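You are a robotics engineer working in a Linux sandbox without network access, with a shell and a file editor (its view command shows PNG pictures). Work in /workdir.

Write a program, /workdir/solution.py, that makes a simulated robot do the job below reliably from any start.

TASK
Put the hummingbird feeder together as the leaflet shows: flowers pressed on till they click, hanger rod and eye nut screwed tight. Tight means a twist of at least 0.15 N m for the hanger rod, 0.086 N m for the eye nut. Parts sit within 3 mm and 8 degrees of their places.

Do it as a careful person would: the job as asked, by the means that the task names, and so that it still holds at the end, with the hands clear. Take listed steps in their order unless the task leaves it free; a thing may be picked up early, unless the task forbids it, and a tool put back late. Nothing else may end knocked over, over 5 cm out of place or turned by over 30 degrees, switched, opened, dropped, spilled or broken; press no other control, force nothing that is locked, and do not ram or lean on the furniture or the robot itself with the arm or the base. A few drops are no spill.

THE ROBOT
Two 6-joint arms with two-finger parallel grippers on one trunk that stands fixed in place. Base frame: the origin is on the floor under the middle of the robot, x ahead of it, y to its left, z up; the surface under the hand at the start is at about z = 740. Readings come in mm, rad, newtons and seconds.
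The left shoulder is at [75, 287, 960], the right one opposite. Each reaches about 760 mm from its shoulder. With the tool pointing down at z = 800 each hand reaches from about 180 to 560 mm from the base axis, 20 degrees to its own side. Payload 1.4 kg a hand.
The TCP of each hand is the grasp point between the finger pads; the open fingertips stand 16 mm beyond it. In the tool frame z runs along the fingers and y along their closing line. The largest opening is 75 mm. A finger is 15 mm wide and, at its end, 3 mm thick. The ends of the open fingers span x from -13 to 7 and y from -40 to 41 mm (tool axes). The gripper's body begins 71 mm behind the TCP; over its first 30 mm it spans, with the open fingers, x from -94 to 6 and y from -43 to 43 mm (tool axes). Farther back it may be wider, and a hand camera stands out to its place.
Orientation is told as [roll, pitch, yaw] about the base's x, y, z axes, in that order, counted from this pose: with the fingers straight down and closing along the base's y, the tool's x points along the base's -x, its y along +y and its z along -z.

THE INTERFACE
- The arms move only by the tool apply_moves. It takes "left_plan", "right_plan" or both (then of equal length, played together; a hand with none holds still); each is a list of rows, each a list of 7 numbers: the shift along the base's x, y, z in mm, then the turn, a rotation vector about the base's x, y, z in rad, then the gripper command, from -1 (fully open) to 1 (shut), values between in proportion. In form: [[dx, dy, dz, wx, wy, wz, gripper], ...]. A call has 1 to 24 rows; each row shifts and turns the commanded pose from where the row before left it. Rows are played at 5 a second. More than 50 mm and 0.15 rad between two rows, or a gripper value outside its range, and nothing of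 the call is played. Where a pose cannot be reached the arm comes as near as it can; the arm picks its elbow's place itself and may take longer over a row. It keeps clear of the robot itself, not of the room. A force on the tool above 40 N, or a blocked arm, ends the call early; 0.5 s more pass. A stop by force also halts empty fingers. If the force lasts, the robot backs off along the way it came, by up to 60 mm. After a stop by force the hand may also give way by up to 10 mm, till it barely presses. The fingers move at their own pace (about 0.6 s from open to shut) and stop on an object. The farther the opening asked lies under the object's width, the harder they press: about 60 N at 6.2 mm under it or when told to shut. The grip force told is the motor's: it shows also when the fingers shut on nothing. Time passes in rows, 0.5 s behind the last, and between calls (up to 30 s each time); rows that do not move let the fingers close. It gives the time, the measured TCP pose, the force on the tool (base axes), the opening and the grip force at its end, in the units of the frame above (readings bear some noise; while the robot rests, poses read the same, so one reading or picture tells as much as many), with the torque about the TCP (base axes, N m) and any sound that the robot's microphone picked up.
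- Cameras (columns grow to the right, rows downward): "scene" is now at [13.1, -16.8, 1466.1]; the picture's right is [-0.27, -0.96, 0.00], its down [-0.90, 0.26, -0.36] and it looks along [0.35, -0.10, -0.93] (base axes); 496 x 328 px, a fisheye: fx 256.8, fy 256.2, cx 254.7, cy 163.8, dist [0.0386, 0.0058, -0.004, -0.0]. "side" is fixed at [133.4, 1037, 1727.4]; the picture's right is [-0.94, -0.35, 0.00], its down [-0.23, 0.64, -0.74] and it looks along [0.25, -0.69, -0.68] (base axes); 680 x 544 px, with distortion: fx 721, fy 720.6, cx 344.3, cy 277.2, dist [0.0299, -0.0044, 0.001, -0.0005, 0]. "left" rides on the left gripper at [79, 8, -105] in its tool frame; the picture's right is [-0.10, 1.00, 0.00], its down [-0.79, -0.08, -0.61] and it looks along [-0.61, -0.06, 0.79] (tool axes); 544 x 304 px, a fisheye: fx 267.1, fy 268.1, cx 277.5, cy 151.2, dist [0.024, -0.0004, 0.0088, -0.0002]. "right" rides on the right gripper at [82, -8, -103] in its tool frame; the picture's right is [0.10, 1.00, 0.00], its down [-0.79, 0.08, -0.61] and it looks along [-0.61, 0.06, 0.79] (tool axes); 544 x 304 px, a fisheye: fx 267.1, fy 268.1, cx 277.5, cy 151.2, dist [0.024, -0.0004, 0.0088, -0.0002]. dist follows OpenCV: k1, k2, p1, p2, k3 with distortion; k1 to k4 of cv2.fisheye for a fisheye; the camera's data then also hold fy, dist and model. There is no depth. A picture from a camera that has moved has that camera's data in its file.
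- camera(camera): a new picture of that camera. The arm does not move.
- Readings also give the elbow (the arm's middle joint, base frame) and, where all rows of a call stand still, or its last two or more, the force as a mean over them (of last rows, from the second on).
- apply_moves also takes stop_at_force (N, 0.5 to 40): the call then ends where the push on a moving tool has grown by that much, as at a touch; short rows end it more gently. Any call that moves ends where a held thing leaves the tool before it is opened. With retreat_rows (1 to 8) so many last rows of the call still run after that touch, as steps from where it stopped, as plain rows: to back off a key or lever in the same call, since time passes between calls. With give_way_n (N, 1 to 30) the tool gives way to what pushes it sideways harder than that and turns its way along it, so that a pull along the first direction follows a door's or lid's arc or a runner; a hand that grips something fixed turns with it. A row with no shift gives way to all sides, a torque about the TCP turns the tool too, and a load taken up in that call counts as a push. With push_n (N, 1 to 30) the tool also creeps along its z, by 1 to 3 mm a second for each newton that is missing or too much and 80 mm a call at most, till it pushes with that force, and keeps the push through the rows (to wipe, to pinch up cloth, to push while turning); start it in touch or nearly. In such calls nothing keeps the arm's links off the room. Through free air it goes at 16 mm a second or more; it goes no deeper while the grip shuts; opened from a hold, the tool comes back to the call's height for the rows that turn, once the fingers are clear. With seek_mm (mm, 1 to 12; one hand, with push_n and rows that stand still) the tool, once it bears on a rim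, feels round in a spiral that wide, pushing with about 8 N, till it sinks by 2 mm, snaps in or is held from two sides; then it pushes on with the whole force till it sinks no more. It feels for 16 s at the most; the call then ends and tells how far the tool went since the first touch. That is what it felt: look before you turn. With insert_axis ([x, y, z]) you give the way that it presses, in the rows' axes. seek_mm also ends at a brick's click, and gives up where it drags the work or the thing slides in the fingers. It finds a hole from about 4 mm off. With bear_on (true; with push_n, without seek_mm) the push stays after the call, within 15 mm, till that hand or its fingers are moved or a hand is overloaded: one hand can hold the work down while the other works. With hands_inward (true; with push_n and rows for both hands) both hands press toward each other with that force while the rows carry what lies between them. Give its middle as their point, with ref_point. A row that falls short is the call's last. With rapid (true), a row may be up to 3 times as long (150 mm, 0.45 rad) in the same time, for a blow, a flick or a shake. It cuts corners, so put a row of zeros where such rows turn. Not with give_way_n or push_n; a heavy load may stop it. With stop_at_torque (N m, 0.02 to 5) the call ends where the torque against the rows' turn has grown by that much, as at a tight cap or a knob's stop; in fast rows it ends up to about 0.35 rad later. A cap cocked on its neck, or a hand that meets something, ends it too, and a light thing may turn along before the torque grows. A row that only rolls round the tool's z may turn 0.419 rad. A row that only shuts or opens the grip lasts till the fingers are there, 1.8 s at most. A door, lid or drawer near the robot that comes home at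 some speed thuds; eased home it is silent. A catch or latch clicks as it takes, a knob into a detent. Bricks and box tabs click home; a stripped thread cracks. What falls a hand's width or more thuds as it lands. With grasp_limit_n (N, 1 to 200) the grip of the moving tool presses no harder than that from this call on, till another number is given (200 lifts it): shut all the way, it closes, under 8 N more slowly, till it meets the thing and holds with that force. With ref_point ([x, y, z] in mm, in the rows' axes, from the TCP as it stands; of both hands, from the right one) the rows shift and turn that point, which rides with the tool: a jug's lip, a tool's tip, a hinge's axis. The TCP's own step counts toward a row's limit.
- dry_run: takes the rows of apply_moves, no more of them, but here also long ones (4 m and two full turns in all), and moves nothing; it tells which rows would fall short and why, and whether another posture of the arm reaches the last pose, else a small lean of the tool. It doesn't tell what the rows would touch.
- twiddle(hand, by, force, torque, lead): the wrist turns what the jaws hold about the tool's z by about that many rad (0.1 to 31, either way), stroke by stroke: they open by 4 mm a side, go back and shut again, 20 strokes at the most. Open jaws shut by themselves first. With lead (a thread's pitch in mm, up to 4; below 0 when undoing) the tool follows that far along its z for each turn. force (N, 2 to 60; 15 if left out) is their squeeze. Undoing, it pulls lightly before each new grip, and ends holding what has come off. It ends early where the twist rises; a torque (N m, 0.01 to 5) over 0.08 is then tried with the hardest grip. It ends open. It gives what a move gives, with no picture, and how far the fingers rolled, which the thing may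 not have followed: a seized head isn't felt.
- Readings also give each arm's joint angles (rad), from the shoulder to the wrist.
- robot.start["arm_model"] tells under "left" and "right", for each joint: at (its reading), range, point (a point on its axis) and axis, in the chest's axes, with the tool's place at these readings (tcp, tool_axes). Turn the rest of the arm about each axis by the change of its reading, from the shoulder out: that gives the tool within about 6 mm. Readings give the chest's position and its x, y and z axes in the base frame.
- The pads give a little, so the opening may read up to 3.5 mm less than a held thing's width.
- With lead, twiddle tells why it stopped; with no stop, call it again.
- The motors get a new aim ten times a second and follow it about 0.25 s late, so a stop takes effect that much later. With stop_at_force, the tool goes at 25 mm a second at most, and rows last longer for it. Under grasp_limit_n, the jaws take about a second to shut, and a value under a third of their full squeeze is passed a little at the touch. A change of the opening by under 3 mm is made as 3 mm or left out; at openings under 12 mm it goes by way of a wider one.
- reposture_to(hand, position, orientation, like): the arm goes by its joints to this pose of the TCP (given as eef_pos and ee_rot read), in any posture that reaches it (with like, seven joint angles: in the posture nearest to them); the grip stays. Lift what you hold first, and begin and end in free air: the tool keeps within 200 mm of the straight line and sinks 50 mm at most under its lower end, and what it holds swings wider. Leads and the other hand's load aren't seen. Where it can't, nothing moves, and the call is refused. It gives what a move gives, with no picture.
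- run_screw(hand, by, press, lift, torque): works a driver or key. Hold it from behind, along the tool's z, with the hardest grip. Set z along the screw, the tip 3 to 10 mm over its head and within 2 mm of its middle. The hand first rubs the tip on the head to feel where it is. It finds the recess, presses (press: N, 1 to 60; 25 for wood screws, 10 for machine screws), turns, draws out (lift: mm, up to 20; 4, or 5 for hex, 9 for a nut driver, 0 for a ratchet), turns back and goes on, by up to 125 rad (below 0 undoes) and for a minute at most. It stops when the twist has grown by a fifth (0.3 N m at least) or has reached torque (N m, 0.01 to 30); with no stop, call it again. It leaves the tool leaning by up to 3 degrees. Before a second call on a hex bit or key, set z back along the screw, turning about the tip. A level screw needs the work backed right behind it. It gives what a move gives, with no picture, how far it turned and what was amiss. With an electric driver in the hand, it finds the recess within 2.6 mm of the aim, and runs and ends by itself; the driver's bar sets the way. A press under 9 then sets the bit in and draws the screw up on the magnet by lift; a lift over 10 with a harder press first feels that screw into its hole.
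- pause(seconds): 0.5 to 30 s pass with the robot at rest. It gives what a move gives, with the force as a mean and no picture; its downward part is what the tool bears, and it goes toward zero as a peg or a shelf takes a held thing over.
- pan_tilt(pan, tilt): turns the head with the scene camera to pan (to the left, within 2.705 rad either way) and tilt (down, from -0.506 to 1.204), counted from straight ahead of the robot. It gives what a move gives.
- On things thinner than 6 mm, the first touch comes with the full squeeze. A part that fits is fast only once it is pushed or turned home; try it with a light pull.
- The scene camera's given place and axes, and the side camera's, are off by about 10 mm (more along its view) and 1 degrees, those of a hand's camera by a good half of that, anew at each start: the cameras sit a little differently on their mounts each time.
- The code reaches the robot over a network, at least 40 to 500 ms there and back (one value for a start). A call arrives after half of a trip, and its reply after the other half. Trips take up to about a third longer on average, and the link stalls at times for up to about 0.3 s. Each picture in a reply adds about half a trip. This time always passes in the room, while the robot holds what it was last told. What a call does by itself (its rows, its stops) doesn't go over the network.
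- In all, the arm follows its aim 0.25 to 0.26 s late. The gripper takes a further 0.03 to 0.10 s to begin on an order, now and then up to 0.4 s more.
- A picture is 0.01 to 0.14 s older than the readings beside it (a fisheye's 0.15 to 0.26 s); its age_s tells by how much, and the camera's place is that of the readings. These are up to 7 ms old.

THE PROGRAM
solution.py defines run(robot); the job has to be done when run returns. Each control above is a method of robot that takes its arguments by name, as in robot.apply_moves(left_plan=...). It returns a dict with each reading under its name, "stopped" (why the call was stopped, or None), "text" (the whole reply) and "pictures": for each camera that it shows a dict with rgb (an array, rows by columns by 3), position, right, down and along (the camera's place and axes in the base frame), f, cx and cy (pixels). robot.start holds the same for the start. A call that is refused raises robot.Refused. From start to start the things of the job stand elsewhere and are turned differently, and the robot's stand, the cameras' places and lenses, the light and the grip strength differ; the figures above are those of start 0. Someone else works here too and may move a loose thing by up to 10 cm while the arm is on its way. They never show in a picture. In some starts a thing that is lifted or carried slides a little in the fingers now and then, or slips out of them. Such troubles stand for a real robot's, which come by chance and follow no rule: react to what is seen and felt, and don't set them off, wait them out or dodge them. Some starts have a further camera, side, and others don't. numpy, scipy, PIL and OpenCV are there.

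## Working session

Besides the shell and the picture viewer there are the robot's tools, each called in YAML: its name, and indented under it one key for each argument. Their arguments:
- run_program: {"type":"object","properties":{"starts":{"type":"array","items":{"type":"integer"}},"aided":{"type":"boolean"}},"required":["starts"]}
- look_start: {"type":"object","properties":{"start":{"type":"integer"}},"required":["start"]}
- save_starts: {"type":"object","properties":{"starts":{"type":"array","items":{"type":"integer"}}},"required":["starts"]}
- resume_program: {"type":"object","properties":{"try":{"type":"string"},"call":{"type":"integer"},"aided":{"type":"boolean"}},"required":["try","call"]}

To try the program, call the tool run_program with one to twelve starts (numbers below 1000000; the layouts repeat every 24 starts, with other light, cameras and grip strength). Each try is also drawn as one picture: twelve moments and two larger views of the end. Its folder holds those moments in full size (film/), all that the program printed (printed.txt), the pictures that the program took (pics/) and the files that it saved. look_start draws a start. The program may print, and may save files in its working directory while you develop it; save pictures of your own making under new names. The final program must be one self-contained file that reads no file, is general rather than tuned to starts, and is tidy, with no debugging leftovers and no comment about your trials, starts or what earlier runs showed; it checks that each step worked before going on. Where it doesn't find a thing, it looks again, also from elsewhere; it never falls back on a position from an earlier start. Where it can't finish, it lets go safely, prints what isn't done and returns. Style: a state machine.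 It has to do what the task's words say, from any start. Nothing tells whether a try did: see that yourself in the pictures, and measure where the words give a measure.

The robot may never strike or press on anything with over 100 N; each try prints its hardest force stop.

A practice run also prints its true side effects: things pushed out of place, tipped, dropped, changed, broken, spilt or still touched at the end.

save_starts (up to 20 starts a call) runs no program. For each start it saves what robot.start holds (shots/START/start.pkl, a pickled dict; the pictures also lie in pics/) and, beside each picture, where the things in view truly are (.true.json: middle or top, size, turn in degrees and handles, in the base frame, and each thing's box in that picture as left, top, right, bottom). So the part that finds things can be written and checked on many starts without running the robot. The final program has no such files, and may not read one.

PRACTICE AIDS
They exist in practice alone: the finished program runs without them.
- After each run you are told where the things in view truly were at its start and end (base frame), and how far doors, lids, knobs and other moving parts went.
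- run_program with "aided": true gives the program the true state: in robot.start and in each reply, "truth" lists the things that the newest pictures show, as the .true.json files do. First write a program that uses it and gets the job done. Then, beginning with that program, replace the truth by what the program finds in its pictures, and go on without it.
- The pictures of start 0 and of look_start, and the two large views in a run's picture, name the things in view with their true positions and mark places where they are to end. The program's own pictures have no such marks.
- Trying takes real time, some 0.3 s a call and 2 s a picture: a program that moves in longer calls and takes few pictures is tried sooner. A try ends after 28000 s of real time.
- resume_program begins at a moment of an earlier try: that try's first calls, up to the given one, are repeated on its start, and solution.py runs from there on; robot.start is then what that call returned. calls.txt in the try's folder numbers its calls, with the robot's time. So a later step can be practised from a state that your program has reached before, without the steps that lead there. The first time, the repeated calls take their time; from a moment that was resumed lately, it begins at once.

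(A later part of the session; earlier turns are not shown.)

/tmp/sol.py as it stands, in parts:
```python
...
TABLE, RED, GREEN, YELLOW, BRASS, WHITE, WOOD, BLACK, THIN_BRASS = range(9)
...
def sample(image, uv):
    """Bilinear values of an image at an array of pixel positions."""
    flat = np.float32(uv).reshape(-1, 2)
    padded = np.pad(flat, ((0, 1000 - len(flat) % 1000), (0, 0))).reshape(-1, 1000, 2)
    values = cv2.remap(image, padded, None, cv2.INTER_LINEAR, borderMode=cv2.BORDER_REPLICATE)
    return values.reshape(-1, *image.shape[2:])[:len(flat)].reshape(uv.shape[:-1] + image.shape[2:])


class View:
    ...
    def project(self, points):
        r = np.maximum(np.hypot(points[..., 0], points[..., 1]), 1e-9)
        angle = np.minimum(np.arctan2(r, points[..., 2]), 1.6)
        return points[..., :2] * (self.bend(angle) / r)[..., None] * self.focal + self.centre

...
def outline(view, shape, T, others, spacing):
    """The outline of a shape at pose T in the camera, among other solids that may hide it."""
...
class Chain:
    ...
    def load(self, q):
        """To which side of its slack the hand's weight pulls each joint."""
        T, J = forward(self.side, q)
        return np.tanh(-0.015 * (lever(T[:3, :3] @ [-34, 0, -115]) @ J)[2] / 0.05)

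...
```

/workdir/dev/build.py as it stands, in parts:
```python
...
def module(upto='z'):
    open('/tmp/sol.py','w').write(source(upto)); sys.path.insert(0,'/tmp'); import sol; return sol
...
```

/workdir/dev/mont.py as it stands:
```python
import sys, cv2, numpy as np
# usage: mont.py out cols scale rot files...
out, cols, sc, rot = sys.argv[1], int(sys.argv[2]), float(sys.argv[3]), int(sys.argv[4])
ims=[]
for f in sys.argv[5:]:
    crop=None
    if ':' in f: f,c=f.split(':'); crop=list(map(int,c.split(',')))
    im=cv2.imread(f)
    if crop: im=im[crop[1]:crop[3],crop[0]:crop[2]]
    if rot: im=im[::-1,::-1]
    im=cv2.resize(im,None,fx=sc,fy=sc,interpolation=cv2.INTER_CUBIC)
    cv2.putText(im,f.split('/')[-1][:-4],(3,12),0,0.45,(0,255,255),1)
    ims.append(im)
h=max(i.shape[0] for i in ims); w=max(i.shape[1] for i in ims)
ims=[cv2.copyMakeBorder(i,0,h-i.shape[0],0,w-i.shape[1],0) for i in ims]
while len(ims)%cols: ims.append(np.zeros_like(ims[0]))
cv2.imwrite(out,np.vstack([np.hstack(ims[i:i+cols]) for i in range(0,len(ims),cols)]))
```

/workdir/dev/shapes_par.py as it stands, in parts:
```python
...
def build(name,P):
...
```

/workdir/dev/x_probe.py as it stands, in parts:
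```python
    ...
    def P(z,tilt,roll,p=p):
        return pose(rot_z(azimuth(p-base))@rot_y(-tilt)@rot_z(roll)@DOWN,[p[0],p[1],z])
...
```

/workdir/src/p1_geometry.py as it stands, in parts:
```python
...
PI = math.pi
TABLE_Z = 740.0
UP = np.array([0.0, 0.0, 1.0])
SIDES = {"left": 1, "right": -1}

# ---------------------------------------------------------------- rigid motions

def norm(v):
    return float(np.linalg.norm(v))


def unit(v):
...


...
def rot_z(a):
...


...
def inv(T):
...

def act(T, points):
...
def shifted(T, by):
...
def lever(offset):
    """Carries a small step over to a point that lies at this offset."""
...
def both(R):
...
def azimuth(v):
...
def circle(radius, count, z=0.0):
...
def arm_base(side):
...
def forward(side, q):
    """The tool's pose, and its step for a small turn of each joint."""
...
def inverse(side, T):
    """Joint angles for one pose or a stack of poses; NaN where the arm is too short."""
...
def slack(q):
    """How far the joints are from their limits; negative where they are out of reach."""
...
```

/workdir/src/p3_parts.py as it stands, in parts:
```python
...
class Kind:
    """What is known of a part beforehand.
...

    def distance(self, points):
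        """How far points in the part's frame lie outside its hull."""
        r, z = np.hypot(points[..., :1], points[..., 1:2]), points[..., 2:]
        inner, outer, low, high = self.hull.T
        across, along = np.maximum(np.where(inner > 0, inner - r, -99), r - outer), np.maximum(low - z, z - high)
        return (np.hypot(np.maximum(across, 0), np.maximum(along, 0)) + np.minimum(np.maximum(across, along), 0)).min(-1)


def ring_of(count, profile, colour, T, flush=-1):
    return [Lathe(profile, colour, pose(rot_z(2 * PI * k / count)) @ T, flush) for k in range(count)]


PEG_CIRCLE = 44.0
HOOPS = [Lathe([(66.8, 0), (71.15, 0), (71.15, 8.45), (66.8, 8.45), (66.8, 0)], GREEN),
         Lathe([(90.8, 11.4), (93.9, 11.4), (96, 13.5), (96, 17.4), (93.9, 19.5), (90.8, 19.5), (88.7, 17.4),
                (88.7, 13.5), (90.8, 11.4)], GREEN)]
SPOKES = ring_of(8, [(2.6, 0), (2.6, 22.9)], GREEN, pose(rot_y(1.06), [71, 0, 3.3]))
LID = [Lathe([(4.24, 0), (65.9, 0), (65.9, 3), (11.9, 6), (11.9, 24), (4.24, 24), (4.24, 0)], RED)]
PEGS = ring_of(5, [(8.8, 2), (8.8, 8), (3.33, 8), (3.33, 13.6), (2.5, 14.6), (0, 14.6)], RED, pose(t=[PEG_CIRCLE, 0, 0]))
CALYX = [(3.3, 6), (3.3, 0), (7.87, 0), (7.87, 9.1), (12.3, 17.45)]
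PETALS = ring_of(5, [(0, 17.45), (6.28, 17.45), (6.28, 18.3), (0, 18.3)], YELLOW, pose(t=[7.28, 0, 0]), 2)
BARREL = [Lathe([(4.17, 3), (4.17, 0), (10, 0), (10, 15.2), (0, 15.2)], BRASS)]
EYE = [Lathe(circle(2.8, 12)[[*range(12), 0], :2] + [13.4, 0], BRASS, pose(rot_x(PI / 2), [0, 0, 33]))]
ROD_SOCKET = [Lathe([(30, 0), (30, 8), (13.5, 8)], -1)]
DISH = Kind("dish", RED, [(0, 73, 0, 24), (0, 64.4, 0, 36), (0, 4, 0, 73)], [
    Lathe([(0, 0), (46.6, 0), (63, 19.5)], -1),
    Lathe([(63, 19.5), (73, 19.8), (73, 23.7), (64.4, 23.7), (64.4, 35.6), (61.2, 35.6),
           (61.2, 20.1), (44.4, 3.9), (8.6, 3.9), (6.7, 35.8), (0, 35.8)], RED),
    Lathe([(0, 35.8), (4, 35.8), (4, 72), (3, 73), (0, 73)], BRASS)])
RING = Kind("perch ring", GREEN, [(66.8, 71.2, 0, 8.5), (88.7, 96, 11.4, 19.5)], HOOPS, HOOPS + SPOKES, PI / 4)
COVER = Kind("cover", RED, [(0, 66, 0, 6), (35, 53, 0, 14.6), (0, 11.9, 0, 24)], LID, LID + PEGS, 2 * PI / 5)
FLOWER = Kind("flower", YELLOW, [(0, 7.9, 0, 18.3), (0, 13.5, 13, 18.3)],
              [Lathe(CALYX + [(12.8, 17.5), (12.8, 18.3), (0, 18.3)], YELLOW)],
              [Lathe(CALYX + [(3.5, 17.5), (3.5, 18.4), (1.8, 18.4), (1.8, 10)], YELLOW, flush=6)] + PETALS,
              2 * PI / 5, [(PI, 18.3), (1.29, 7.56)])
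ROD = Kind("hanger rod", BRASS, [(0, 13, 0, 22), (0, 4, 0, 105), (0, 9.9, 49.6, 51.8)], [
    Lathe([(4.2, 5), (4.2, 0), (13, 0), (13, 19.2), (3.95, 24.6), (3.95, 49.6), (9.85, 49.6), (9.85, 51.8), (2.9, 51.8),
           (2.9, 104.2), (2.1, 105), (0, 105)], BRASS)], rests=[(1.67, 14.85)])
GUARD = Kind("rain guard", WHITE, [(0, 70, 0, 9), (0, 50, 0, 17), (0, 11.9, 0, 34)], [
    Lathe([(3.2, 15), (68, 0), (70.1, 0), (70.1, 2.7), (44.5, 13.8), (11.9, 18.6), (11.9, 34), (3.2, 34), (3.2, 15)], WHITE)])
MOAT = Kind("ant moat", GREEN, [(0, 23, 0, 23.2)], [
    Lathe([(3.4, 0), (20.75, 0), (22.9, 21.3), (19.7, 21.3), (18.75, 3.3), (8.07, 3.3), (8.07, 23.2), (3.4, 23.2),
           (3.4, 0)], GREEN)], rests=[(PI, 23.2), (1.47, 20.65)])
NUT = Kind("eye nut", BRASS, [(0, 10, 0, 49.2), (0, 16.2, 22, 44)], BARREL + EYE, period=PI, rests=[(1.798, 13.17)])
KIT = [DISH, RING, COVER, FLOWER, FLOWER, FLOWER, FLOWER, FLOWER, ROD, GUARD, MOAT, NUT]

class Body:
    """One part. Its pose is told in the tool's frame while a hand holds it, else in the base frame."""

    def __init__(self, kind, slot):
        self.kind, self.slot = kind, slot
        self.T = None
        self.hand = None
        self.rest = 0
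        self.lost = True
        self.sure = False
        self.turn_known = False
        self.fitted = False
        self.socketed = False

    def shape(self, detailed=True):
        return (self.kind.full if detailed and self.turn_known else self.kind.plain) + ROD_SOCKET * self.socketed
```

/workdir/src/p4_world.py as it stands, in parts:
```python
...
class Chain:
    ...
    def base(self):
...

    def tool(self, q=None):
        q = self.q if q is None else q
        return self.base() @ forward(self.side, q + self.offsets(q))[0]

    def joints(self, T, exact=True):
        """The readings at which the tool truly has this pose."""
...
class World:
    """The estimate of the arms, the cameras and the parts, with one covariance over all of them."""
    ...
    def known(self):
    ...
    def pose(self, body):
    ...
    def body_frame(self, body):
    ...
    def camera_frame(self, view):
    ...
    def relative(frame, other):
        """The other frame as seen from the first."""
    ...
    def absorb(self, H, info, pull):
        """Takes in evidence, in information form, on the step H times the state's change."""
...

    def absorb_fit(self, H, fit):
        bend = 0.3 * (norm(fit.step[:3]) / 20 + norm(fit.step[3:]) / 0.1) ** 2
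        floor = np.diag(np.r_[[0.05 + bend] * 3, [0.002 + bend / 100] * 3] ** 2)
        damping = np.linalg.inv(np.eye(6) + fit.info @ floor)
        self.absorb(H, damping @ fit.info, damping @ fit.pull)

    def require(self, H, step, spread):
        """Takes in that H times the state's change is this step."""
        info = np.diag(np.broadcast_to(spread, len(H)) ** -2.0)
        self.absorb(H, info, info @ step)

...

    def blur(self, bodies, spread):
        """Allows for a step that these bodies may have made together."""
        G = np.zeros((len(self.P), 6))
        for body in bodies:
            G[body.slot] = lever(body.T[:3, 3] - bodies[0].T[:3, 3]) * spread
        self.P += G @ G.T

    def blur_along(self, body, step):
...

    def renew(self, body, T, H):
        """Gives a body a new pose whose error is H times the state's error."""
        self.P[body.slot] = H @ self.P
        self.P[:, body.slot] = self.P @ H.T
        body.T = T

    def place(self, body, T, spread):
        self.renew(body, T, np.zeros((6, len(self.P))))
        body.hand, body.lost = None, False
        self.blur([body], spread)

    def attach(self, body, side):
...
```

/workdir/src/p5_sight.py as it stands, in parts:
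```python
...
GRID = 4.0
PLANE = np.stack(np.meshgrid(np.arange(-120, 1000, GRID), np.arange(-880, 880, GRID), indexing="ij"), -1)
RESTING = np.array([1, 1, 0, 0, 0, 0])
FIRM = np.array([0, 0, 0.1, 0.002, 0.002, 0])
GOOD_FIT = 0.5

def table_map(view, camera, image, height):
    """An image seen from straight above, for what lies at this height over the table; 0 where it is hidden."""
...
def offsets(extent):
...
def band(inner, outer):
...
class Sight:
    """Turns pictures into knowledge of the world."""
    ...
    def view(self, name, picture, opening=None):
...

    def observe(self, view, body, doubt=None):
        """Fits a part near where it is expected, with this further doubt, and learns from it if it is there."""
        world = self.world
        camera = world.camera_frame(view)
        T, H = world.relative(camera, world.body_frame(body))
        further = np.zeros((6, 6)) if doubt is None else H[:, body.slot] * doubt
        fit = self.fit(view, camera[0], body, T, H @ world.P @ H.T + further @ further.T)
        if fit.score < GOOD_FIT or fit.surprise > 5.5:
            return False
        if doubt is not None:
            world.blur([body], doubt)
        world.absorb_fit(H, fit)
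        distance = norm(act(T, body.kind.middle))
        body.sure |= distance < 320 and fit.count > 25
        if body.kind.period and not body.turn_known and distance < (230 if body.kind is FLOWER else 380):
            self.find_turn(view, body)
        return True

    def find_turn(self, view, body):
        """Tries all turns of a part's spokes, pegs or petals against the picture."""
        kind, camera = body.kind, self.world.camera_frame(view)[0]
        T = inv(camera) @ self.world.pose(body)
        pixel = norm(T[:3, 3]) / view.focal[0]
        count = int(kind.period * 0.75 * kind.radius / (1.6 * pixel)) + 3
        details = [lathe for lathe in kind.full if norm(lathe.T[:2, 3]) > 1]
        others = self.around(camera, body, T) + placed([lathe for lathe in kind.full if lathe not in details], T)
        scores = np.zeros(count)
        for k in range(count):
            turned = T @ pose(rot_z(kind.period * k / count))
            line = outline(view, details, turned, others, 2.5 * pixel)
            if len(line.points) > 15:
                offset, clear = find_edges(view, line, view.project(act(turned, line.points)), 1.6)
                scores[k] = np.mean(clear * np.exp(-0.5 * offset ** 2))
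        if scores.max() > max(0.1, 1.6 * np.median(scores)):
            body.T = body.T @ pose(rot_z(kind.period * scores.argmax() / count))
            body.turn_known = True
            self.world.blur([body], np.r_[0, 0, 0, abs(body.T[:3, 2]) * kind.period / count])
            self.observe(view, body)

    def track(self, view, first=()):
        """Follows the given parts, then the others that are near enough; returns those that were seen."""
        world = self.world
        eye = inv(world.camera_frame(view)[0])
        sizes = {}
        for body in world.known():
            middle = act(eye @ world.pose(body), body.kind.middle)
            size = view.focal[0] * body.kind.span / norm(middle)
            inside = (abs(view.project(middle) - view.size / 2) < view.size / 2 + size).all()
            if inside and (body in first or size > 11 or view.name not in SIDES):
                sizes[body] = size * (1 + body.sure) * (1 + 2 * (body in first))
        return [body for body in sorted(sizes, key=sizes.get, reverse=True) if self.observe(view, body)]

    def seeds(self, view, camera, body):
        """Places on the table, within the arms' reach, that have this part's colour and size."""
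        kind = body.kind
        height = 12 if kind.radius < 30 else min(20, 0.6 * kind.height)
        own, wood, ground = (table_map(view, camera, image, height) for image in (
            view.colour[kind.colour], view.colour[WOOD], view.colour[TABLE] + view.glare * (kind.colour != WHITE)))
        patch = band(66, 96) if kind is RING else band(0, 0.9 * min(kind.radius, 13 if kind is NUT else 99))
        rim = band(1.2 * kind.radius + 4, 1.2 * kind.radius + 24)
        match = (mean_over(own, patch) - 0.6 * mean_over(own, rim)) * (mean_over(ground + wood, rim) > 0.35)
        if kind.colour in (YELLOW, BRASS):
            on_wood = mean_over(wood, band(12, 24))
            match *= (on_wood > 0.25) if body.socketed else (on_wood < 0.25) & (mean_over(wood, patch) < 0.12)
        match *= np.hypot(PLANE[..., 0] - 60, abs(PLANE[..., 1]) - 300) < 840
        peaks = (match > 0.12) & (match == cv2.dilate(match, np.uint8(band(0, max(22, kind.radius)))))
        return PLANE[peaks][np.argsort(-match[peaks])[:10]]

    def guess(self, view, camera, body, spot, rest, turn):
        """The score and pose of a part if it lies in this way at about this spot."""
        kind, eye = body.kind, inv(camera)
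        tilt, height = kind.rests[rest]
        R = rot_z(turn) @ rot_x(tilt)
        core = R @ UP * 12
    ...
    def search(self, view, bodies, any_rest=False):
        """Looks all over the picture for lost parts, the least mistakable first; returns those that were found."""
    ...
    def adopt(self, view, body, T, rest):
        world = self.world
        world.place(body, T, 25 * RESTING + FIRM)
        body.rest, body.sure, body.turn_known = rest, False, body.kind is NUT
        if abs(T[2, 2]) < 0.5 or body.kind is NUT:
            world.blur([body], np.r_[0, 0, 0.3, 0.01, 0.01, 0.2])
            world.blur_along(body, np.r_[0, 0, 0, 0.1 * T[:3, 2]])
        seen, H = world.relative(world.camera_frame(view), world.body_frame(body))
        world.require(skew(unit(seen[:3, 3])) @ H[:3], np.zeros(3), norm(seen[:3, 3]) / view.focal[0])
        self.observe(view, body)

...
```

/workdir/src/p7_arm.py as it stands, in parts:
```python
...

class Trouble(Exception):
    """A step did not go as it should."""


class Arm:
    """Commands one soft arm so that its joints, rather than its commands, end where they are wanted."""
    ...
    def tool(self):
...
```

run_program:
  starts: [23]

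```text
start 23: the program ran to its end; ended at 250 s after 144 calls; force stops 0; side effects: none; picture: runs/013_start23/film.png
truly, at the start (base frame, mm): nectar dish middle [349.0, 83.0, 776.0], turned -18.0 degrees; perch ring middle [469.0, 319.0, 750.0], turned -68.0 degrees; feeder cover middle [295.0, -291.0, 752.0], turned -176.0 degrees; rain guard middle [462.0, 553.0, 757.0], turned 162.0 degrees; ant moat middle [517.0, 35.0, 752.0], turned -89.0 degrees; feeding flower middle [407.0, -101.0, 749.0], turned 84.0 degrees; feeding flower middle [571.0, -75.0, 749.0], turned 111.0 degrees; feeding flower middle [534.0, 137.0, 749.0], turned 175.0 degrees; feeding flower middle [467.0, -209.0, 749.0], turned -17.0 degrees; feeding flower middle [647.0, -118.0, 749.0], turned -40.0 degrees; hanger rod middle [714.0, 427.0, 797.0], turned -63.0 degrees; eye nut middle [675.0, 540.0, 748.0], turned -61.0 degrees
truly, at the end (base frame, mm): nectar dish middle [349.0, 83.0, 776.0], turned -18.0 degrees; perch ring middle [469.0, 319.0, 750.0], turned -68.0 degrees; feeder cover middle [295.0, -291.0, 752.0], turned -176.0 degrees; rain guard middle [462.0, 553.0, 757.0], turned 162.0 degrees; ant moat middle [517.0, 35.0, 752.0], turned -89.0 degrees; feeding flower middle [407.0, -101.0, 749.0], turned 84.0 degrees; feeding flower middle [571.0, -75.0, 749.0], turned 111.0 degrees; feeding flower middle [534.0, 137.0, 749.0], turned 175.0 degrees; feeding flower middle [467.0, -209.0, 749.0], turned -17.0 degrees; feeding flower middle [647.0, -118.0, 749.0], turned -40.0 degrees; hanger rod middle [714.0, 427.0, 797.0], turned -63.0 degrees; eye nut middle [675.0, 540.0, 748.0], turned -61.0 degrees
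0.5 0 z 751 TCP 18.8 up in tool [-0.499, 0.001, -0.867] -0.4
0.87 0 z 749 TCP 16.0 up in tool [-0.77, 0.0, -0.638] 2.7
1.0 0 z 752 TCP 20.4 up in tool [-0.845, 0.0, -0.535] 5.2
1.15 0 z 776 TCP 43.5 up in tool [-0.915, 0.0, -0.404] 7.4
1.15 1.57 z 752 TCP 22.0 up in tool [-0.003, -0.925, -0.381] 2.3
1.35 1.57 z 758 TCP 28.2 up in tool [-0.003, -0.982, -0.19] 1.6
1.15 2.0 z 776 TCP 47.7 up in tool [0.383, -0.845, -0.374] 1.9
1.15 0.8 z 752 TCP 22.3 up in tool [-0.647, -0.662, -0.38] 1.9
```

```bash
cd /workdir
rm -f /tmp/m.png; python dev/mont.py /tmp/m.png 2 2 0 shots/0/pics/000_side.png:380,200,680,544 shots/0/pics/000_scene.png:40,150,440,328; cat shots/0/pics/000_side.json
```

```text
{"position": [133.4, 1037.0, 1727.4], "right": [-0.9383, -0.3457, 0.0], "down": [-0.2342, 0.6357, -0.7355], "along": [0.2543, -0.6902, -0.6775], "f": 721.0, "cx": 344.3, "cy": 277.2, "fy": 720.6, "dist": [0.0299, -0.0044, 0.001, -0.0005, 0], "model": "radial", "age_s": 0.029}
```

View /tmp/m.png

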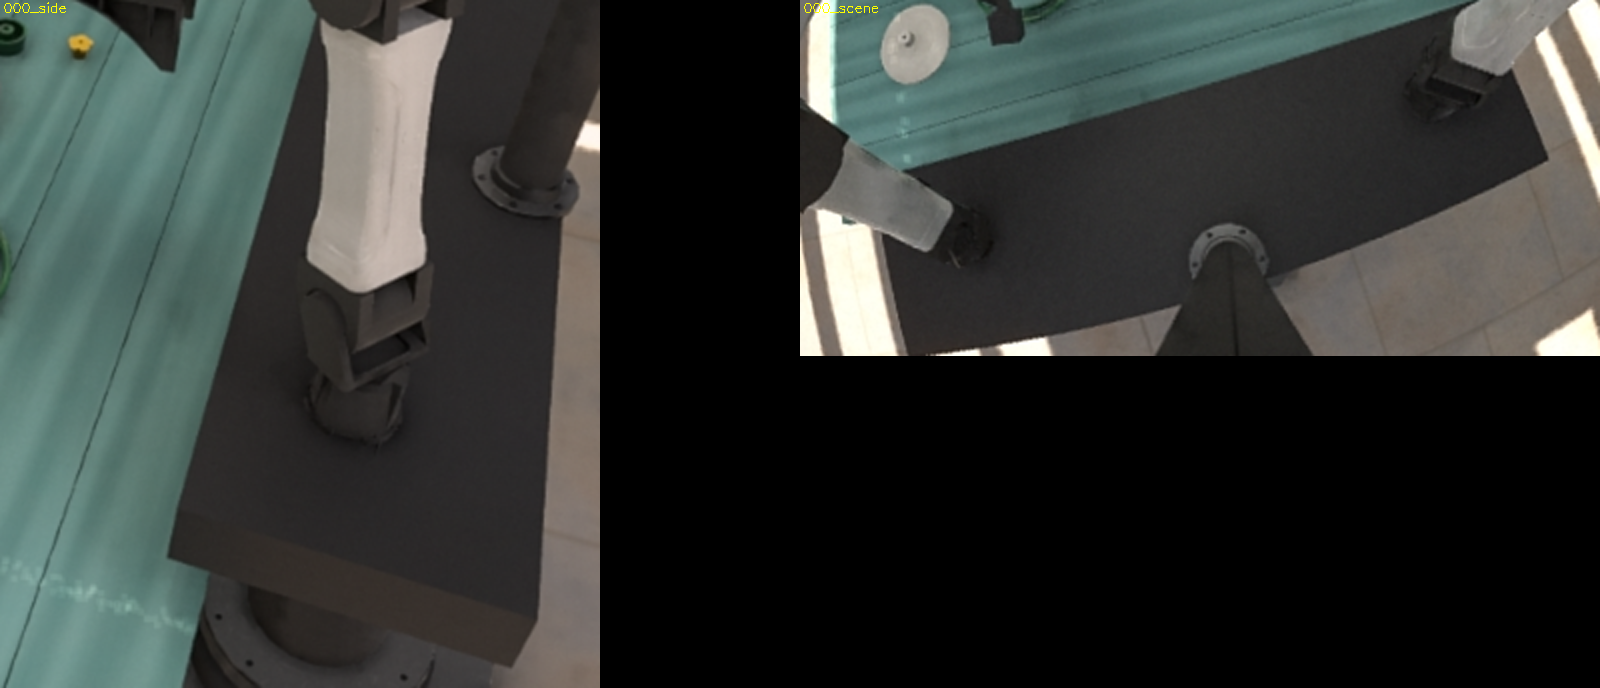

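```bash
cd /workdir && python - <<'E'
import json,numpy as np,cv2
def ray(cam,u,v):
    c=json.load(open(f'shots/0/pics/000_{cam}.json')); K=np.array([[c['f'],0,c['cx']],[0,c['fy'],c['cy']],[0,0,1]]); p=np.array([[[u,v]]],float)
    m=(cv2.fisheye.undistortPoints(p,K,np.array(c['dist'],float)) if cam=='scene' else cv2.undistortPoints(p,K,np.array(c['dist'],float))).ravel()
    return np.array(c['position']),np.array([c['right'],c['down'],c['along']]).T@[*m,1]
for z in (860,880,900):
    print(z,[np.round(o+d*(z-o[2])/d[2]) .tolist() for o,d in (ray('side',469,454),ray('side',648.5,510),ray('side',535,215),ray('scene',93.5,327),ray('scene',413.5,229),ray('scene',95,235),ray('scene',375,151))])
o,d=ray('side',464,478.5); print([np.round(o+d*(z-o[2])/d[2]) for z in (800,820,840)])
E
```

```text
860 [[169.0, 436.0, 860.0], [-69.0, 437.0, 860.0], [171.0, -144.0, 860.0], [-74.0, 430.0, 860.0], [-51.0, -432.0, 860.0], [162.0, 375.0, 860.0], [185.0, -412.0, 860.0]]
880 [[168.0, 450.0, 880.0], [-65.0, 451.0, 880.0], [170.0, -117.0, 880.0], [-71.0, 415.0, 880.0], [-49.0, -418.0, 880.0], [157.0, 362.0, 880.0], [180.0, -399.0, 880.0]]
900 [[167.0, 463.0, 900.0], [-60.0, 465.0, 900.0], [169.0, -90.0, 900.0], [-69.0, 401.0, 900.0], [-47.0, -404.0, 900.0], [152.0, 349.0, 900.0], [174.0, -386.0, 900.0]]
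[array([169., 437., 800.]), array([168., 450., 820.]), array([167., 463., 840.])]
```

```bash
cd /workdir && python - <<'E'
s=open('src/p3_parts.py').read()
s=s.replace('''    def distance(self, points):
        """How far points in the part's frame lie outside its hull."""
        r, z = np.hypot(points[..., :1], points[..., 1:2]), points[..., 2:]
        inner, outer, low, high = self.hull.T
        across, along = np.maximum(np.where(inner > 0, inner - r, -99), r - outer), np.maximum(low - z, z - high)
        return (np.hypot(np.maximum(across, 0), np.maximum(along, 0)) + np.minimum(np.maximum(across, along), 0)).min(-1)
''','''    def distance(self, points):
        """How far points in the part's frame lie outside its hull."""
        r, z = np.hypot(points[..., :1], points[..., 1:2]), points[..., 2:]
        inner, outer, low, high = self.hull.T
        across, along = np.maximum(np.where(inner > 0, inner - r, -99), r - outer), np.maximum(low - z, z - high)
        return (np.hypot(np.maximum(across, 0), np.maximum(along, 0)) + np.minimum(np.maximum(across, along), 0)).min(-1)

    def cloud(self):
        """Points all over the hull."""
        return np.vstack([circle(r, int(r / 2.6) + 4, z) for inner, outer, low, high in self.hull
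                          for r in np.linspace(inner, outer, int((outer - inner) / 18) + 2)
                          for z in np.linspace(low, high, int((high - low) / 18) + 2)])


class EyeNut(Kind):
    def distance(self, points):
        barrel = np.maximum(np.hypot(points[..., 0], points[..., 1]) - 10, abs(points[..., 2] - 7.6) - 7.6)
        eye = np.hypot(np.hypot(points[..., 0], points[..., 2] - 33) - 13.4, points[..., 1]) - 2.8
        return np.minimum(barrel, eye)

    def cloud(self):
        return np.vstack([circle(10, 8), circle(10, 8, 15.2), act(EYE[0].T, circle(16.2, 12))])
''')
s=s.replace('NUT = Kind(','NUT = EyeNut(')
s=s.replace('''class Body:''','''class Hold:
    """A way to grasp a part: at a point that lies so deep beyond the TCP, with the fingers so far apart.

    Without a closing direction they may close any way across the part's axis; slant is how far they may be off it.
    """

    def __init__(self, point, depth, width, closing=None, slant=0.0, for_fitting=False):
        self.point, self.depth, self.width = np.array(point, float), depth, width
        self.closing, self.slant, self.for_fitting = closing, slant, for_fitting


HOLDS = {
    DISH: [Hold((0, 0, 62), 0, 8, for_fitting=True)],
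    RING: [Hold(92.35 * way + 15.4 * UP, 7, 7.3, way, for_fitting=True) for way in circle(1, 16)[1::2]],
    COVER: [Hold((0, 0, 16), 10, 23.8, for_fitting=True), Hold((0, 0, 20), 10, 23.8)],
    FLOWER: [Hold((0, 0, 17.5), 6, 26, for_fitting=True), Hold((0, 0, 17.5), 11, 26)],
    ROD: [Hold((0, 0, 72), 0, 5.8, for_fitting=True), Hold((0, 0, 80), 11, 5.8)],
    GUARD: [Hold((0, 0, 27), 10, 23.8, for_fitting=True), Hold((0, 0, 30), 10, 23.8)],
    MOAT: [Hold((0, 0, 20), 3, 45.6, for_fitting=True), Hold((0, 0, 19), 11, 45.6)],
    NUT: [Hold((0, 0, 36), 0, 5.6, (0, 1, 0), for_fitting=True), Hold((0, 0, 33), 13, 32.4, (1, 0, 0)),
          Hold((0, 0, 7), 10, 20, (1, 0, 0), 0.3), Hold((0, 0, 11.2), 10, 22.4, (0, 0, 1), 0.4)]}


class Body:''')
open('src/p3_parts.py','w').write(s)

s=open('src/p4_world.py').read()
i=s.index('    def absorb_fit'); j=s.index('    def require')
s=s[:i]+'''    def absorb_fit(self, H, fit, doubt=None):
        """Takes in a fitted outline. The doubt is added to the state's only if the fit calls for it."""
        bend = 0.3 * (norm(fit.step[:3]) / 20 + norm(fit.step[3:]) / 0.1) ** 2
        floor = np.diag(np.r_[[0.05 + bend] * 3, [0.002 + bend / 100] * 3] ** 2)
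        damping = np.linalg.inv(np.eye(6) + fit.info @ floor)
        info, pull = damping @ fit.info, damping @ fit.pull
        if doubt is not None:
            narrow = H @ self.P @ H.T
            gains = [pull @ C @ np.linalg.solve(np.eye(6) + info @ C, pull)
                     for C in (narrow, narrow + H @ doubt @ (H @ doubt).T)]
            if gains[1] - gains[0] > 14:
                self.blur(doubt)
        self.absorb(H, info, pull)

'''+s[j:]
i=s.index('    def blur(self'); j=s.index('    def renew')
s=s[:i]+'''    def doubt(self, bodies, spread, pivot=None, axes=np.eye(3)):
        """The change of the state for steps of this spread that the bodies make together about a pivot."""
        G = np.zeros((len(self.P), 6))
        pivot = bodies[0].T[:3, 3] if pivot is None else pivot
        for body in bodies:
            G[body.slot] = lever(body.T[:3, 3] - pivot) @ both(axes) * spread
        return G

    def blur(self, doubt):
        self.P += doubt @ doubt.T

'''+s[j:]
s=s.replace("        self.blur([body], spread)\n","        self.blur(self.doubt([body], spread))\n")
open('src/p4_world.py','w').write(s)

s=open('src/p5_sight.py').read()
i=s.index('    def observe'); j=s.index('    def find_turn')
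s=s[:i]+'''    def observe(self, view, body, doubt=None):
        """Fits a part near where it is expected, with this further doubt, and learns from it if it is there.

        Returns True if it is, False if it is plainly not, and None if the picture can't tell.
        """
        world = self.world
        camera = world.camera_frame(view)
        T, H = world.relative(camera, world.body_frame(body))
        further = np.zeros((6, 6)) if doubt is None else H @ doubt
        fit = self.fit(view, camera[0], body, T, H @ world.P @ H.T + further @ further.T)
        distance = norm(act(T, body.kind.middle))
        plain = distance < 330 and fit.count > 25
        if fit.score < GOOD_FIT or fit.surprise > 5.5:
            return False if plain else None
        world.absorb_fit(H, fit, doubt)
        body.sure |= plain
        if body.kind.period and not body.turn_known and distance < (230 if body.kind is FLOWER else 380):
            self.find_turn(view, body)
        return True

'''+s[j:]
s=s.replace("self.world.blur([body], np.r_[0, 0, 0, abs(body.T[:3, 2]) * kind.period / count])","self.world.blur(self.world.doubt([body], SPIN * kind.period / count, axes=body.T[:3, :3]))")
s=s.replace('''            world.blur([body], np.r_[0, 0, 0.3, 0.01, 0.01, 0.2])
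            world.blur_along(body, np.r_[0, 0, 0, 0.1 * T[:3, 2]])
''','''            world.blur(world.doubt([body], [0, 0, 0.3, 0.01, 0.01, 0.2]))
            world.blur(world.doubt([body], 0.1 * SPIN, axes=T[:3, :3]))
''')
s=s.replace('''GOOD_FIT = 0.5''','''SPIN = np.array([0, 0, 0, 0, 0, 1])
SLIDE = np.array([2, 0.3, 3, 0.02, 0.1, 0.03])
GOOD_FIT = 0.5''')
i=s.index('    def track'); j=s.index('    def seeds')
s=s[:i]+'''    def track(self, view, first=()):
        """Follows the given parts and the others that are near enough; returns those that were seen."""
        world = self.world
        eye = inv(world.camera_frame(view)[0])
        sizes = {}
        for body in world.known():
            middle = act(eye @ world.pose(body), body.kind.middle)
            size = view.focal[0] * body.kind.span / norm(middle)
            inside = (abs(view.project(middle) - view.size / 2) < view.size / 2 + size).all()
            if inside and (body in first or not body.buried and (size > 11 or view.name not in SIDES)):
                sizes[body] = size * (1 + body.sure) * (1 + 2 * (body in first))
        return [body for body in sorted(sizes, key=sizes.get, reverse=True) if self.follow(view, body)]

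    def follow(self, view, body):
        """Finds a part again though it may have slid in the fingers or been pushed; a loose one may get lost."""
        world = self.world
        if body.hand:
            return self.observe(view, body, world.doubt([body], SLIDE, pivot=np.zeros(3)))
        group = [other for other in world.known() if other.fitted] if body.fitted else [body]
        lying = abs(body.T[2, 2]) < 0.5
        if lying and not body.sure and norm(world.camera_frame(view)[0][:3, 3] - body.T[:3, 3]) < 300:
            body.lost = True
            body.lost = False if not self.search(view, [body]) else body.lost
        for spread in (1.0, 9.0):
            seen = self.observe(view, body, world.doubt(group, spread * (RESTING + 0.03 * SPIN * lying)))
            if seen is not False:
                return seen
        if not body.fitted:
            body.lost = True
            if not body.sure:
                self.disproved.append(act(body.T, body.kind.middle)[:2])
        return False

'''+s[j:]
s=s.replace("""            body.lost = True
            body.lost = False if not self.search(view, [body]) else body.lost
""","""            body.lost = True
            self.search(view, [body])
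            body.lost = False
""")
open('src/p5_sight.py','w').write(s)
s=open('src/p3_parts.py').read()
s=s.replace("""        self.fitted = False
""","""        self.fitted = False
        self.buried = False
""").replace("        self.rest = 0\n","        self.rest = int(kind is NUT)\n").replace("self.socketed = False","self.socketed = kind is ROD")
open('src/p3_parts.py','w').write(s)
E
cat > src/p6_room.py <<'E'


# ---------------------------------------------------------------- what stands in the way

LEAFLET_SLOPE = 1.1
ROOMY = 12.0


def hand_spheres(side, opening):
    """Spheres (x, y, z, radius) that cover the hand, in the tool's frame."""
    spheres = []
    for z in (16.4, 12, 7, 1, -6, -14, -24, -34, -45, -58):
        back = np.interp(-z, [-16.6, -3.6, 71], [-3.9, -15.3, -83.4])
        thickness = np.interp(-z, [-16, 11.6, 43], [2.8, 7.2, 19.3])
        spheres += [[x, sign * (opening / 2 + y), z, 0] for x in np.linspace(back, 7.3, int((7.3 - back) / (8 - z / 5)) + 2)
                    for y in (0, thickness) for sign in (-1, 1)]
    spheres += [[x, y, -86, 15] for x in np.linspace(-79, -9, 5) for y in np.linspace(-28, 28, 4)]
    spheres += [[x, y, z, 3] for x in (-94, -44, 6) for y in (-43, 0, 43) for z in (-71, -101)]
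    beside = 8 * SIDES[side]
    return np.array(spheres + [[-44, 0, -125, 45], [-44, 0, -170, 45], [10, 0, -120, 25], [45, 0, -125, 20],
                               [84, beside, -132, 22], [79, beside, -105, 8]], float)


def forearm_points(side, q):
    """Points along the forearm and wrist for a stack of joint angles."""
    pitch = q[:, 1] + q[:, 2] - PI / 2
    elbow = 20 + 41j + 264j * np.exp(-1j * q[:, 1])
    wrist = elbow + (245 + 60j) * np.exp(-1j * pitch)
    points = np.c_[np.linspace(elbow, wrist, 6, axis=1), wrist - 40j * np.exp(-1j * (pitch + q[:, 3] - PI / 2))]
    swing = -SIDES[side] * q[:, :1]
    return arm_base(side) + np.stack([points.real * np.cos(swing), points.real * np.sin(swing), points.imag], -1)


def box_distance(points, low, high):
    outside = np.maximum(np.subtract(low, points), points - high)
    return np.linalg.norm(np.maximum(outside, 0), axis=-1) + np.minimum(outside.max(-1), 0)


class Room:
    """The table, the leaflet and the rod's block as the head has seen them, and the clearance from all things."""

    def __init__(self, world, views):
        self.world = world
        cameras = [world.camera_frame(view)[0] for view in views]

        def merged(image, height=0):
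            total, count = (sum(table_map(view, camera, pick(view), height) for view, camera in zip(views, cameras))
                            for pick in (image, lambda view: 1 - view.blind))
            return total / np.maximum(count, 1e-3)

        table = merged(lambda view: view.colour[TABLE])
        self.inset = self.find_table(table)
        self.leaflet = self.find_leaflet(merged(lambda view: view.colour[WHITE]) - table)
        self.block = self.find_block(merged(lambda view: view.colour[WOOD], 13))

    @staticmethod
    def find_table(table):
        """A map of how far each place lies inside the table's edge."""
        patches = cv2.morphologyEx(np.uint8(table > 0.5), cv2.MORPH_OPEN, np.uint8(band(0, 20)))
        contour = max(cv2.findContours(patches, cv2.RETR_EXTERNAL, cv2.CHAIN_APPROX_SIMPLE)[0], key=cv2.contourArea)
        top = cv2.fillConvexPoly(np.zeros_like(patches), cv2.convexHull(contour), 1)
        return GRID * cv2.distanceTransform(top, cv2.DIST_L2, 3)

    @staticmethod
    def find_leaflet(paper):
        """The pose of the middle of the leaflet's lower edge, with x pointing behind it."""
        best = -np.inf, None
        for turn in np.arange(-1.2, 1.21, 0.03):
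            depth, along = np.moveaxis(offsets(270) @ rot_z(turn)[:2, :2], -1, 0)
            patches = ((abs(depth - 18) < 16) & (abs(along) < 208), (abs(depth + 18) < 16) & (abs(along) < 208),
                       (abs(depth - 12) < 12) & (abs(abs(along) - 240) < 22))
            mask = sum(weight * patch / patch.sum() for weight, patch in zip((1, -0.6, -0.4), patches))
            match = cv2.filter2D(np.float32(paper), -1, np.float32(mask), borderType=cv2.BORDER_CONSTANT)
            match *= np.linalg.norm(PLANE, axis=-1) > 450
            if match.max() > best[0]:
                best = match.max(), pose(rot_z(turn), [*PLANE.reshape(-1, 2)[match.argmax()], TABLE_Z])
        return best[1]

    def find_block(self, wood):
        """The pose of the block in which the rod stands."""
        rod = next((body for body in self.world.known() if body.socketed), None)
        if rod is None:
            return None
        reach = PLANE - rod.T[:2, 3]
        weight = (wood > 0.5) & (abs(np.linalg.norm(reach, axis=-1) - 60) < 28)
        way = rot_z(azimuth(reach[weight].sum(0)))
        return pose(way, [*(rod.T[:2, 3] + 30 * way[:2, 0]), TABLE_Z])

    def inside_table(self, spots):
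        return sample(self.inset, (np.asarray(spots) - PLANE[0, 0])[..., ::-1] / GRID)

    def furniture_gap(self, points):
        """How far points lie outside the margins round the leaflet, the block and the robot's own stand."""
        x, y, z = np.moveaxis(act(inv(self.leaflet), points), -1, 0)
        face = z * math.cos(LEAFLET_SLOPE) - x * math.sin(LEAFLET_SLOPE)
        gap = np.minimum(np.max([face, abs(y) - 212, z - 270, x - 200], 0) - 8,
                         box_distance(points, [-100, -435, 0], [172, 435, 862]) - 8)
        if self.block is not None:
            gap = np.minimum(gap, box_distance(act(inv(self.block), points), [-55, -25, 0], [55, 25, 13]) - 2)
        return gap

    def gap(self, points, radii, ignore=()):
        """For each row of spheres, how far they stay outside the margins round the furniture and the parts."""
        gaps = (self.furniture_gap(points) - radii).min(-1)
        for body in self.world.bodies:
            if (body.sure or not body.lost) and not body.hand and body not in ignore:
                local = act(inv(body.T), points)
                near = (np.linalg.norm(local - body.kind.middle, axis=-1) - radii).min(-1) < body.kind.span + 45
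                margin = 2 if body.sure else 8
                gaps[near] = np.minimum(gaps[near], (body.kind.distance(local[near]) - radii).min(-1) - margin)
        return gaps

    def clearance(self, side, tools, opening, load=None, ignore=(), over_table=False):
        """The least gap of the hand, the arm and the load for each of a stack of tool poses."""
        spheres = hand_spheres(side, opening)
        if load is not None:
            spheres = np.vstack([spheres, np.pad(act(load.T, load.kind.cloud()), ((0, 0), (0, 1)))])
        points = spheres[:, :3] @ tools[:, :3, :3].transpose(0, 2, 1) + tools[:, None, :3, 3]
        links = forearm_points(side, np.nan_to_num(self.world.chains[side].joints(tools, exact=False)))
        points, radii = np.hstack([points, links]), np.r_[spheres[:, 3], np.full(links.shape[1], 45)]
        gaps = self.gap(points, radii, ignore)
        return np.minimum(gaps, (points[..., 2] - radii).min(-1) - TABLE_Z) if over_table else gaps

    def route(self, side, goal, opening, load=None):
        """Joint angles by which the arm gets to the goal, keeping low where that is clear."""
        chain, best = self.world.chains[side], None
        for rise, radius in itertools.product((0, 800, 840, 880, 930, 980, 1040), (800, 480, 330)):
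            ends = [self.raised(side, q, rise, radius) for q in (chain.q, goal)]
            path = np.array([chain.q, *ends, goal])
            legs = [np.linspace(a, b, int(abs(b - a).max() / 0.06) + 2)[1:] for a, b in zip(path, path[1:])]
            tools = np.array([chain.tool(q, exact=False) for q in np.vstack(legs)])
            gaps = self.clearance(side, tools, opening, load, over_table=True)
            steps = np.linalg.norm(np.diff(tools[:, :3, 3], axis=0, prepend=tools[:1, :3, 3]), axis=1) + 2
            crowding = steps @ np.maximum(2 * ROOMY - gaps, 0) ** 2 / 40
            cost = steps.sum() + crowding + 500 * max(0, min(3, gaps[0], gaps[-1]) - gaps.min())
            if best is None or cost < best[0]:
                best = cost, path[1:], gaps.min() - min(0, gaps[0], gaps[-1])
            if crowding < 25 and cost == best[0]:
                break
        if best[2] < -3:
            raise Trouble(f"the {side} arm finds no clear way")
        return best[1]

    def raised(self, side, q, height, radius):
        """The joint angles with the tool lifted to at least this height and drawn in to at most this radius."""
        T = forward(side, q)[0]
        out = (T[:3, 3] - arm_base(side)) * [1, 1, 0]
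        for further in range(0, 200, 25):
            inward = unit(out) * (max(0, norm(out) - radius) + further)
            lifted = inverse(side, shifted(T, UP * max(0, height - T[2, 3]) - inward))
            if slack(lifted) > -1e-3:
                return lifted
        return q
E
python - <<'E'
s=open('/workdir/src/p4_world.py').read()
s=s.replace('''    def tool(self, q=None):
        q = self.q if q is None else q
        return self.base() @ forward(self.side, q + self.offsets(q))[0]
''','''    def tool(self, q=None, exact=True):
        q = self.q if q is None else q
        return self.base() @ forward(self.side, q + (self.offsets(q) if exact else self.x[self.ZERO]))[0]
''')
open('/workdir/src/p4_world.py','w').write(s)
s=open('/workdir/src/p7_arm.py').read()
t='''class Trouble(Exception):
    """A step did not go as it should."""


'''
s=s.replace(t,'')
open('/workdir/src/p7_arm.py','w').write(s)
s=open('/workdir/src/p1_geometry.py').read()
s=s.replace('''# ---------------------------------------------------------------- rigid motions''',t+'''# ---------------------------------------------------------------- rigid motions''')
open('/workdir/src/p1_geometry.py','w').write(s)
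E
cat > dev/t_room.py <<'E'
import sys,time; import build; build.module('p6'); from sol import *; from replay import *
ims=[]
for st in (25,28,31,33,35,37,40,42,43,45,46,47):
    L=load(f'/workdir/runs/011_start{st}'); w=World(L[0][2]); S=Sight(w)
    vs=[S.view('scene',pic(r['pictures']['scene'])) for n,k,r in L[1:] if 'scene' in r['pictures']]
    for v in vs: S.track(v); S.search(v,[b for b in w.bodies if b.lost])
    t=time.time(); R=Room(w,vs); print(st,round(time.time()-t,2),R.leaflet[:2,3],round(azimuth(R.leaflet[:3,0]),2))
    m=lambda f:sum(table_map(v,w.camera_frame(v)[0],f(v),0) for v in vs)/np.maximum(sum(table_map(v,w.camera_frame(v)[0],1+0*v.blind,0) for v in vs),1e-3)
    im=np.uint8(np.dstack([m(lambda v:v.rgb[...,c].copy()) for c in (2,1,0)]))
    px=lambda P:np.int32(np.round((P[:,:2]-PLANE[0,0])[:,::-1]/GRID))
    cv2.polylines(im,[px(act(R.leaflet,[[0,-210,0],[0,210,0],[60,210,0],[60,-210,0]]))],True,(0,0,255)); cv2.polylines(im,[px(act(R.block,[[55,-25,0],[55,25,0],[-55,25,0],[-55,-25,0]]))],True,(255,0,255))
    im[(R.inset>0)&(R.inset<5)]=(0,255,255)
    ims.append(im[::-1,::-1][:220].copy())
cv2.imwrite('/tmp/m.png',np.vstack([np.hstack(ims[i:i+3]) for i in range(0,12,3)]))
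E
cd dev; rm -f /tmp/m.png; python t_room.py
```

```text
25 0.57 [716. 192.] 0.0
28 0.49 [ 732. -124.] 0.06
31 0.52 [724.  20.] 0.15
33 0.51 [712.  32.] 0.03
35 0.49 [772. -68.] -0.06
37 0.5 [692. -36.] 0.03
40 0.53 [744.  -4.] 0.0
42 0.59 [648.  52.] 0.0
43 0.61 [ 664. -376.] -0.78
45 0.58 [744. 152.] 0.06
46 0.57 [ 716. -100.] -0.18
47 0.5 [716.  64.] 0.09
```

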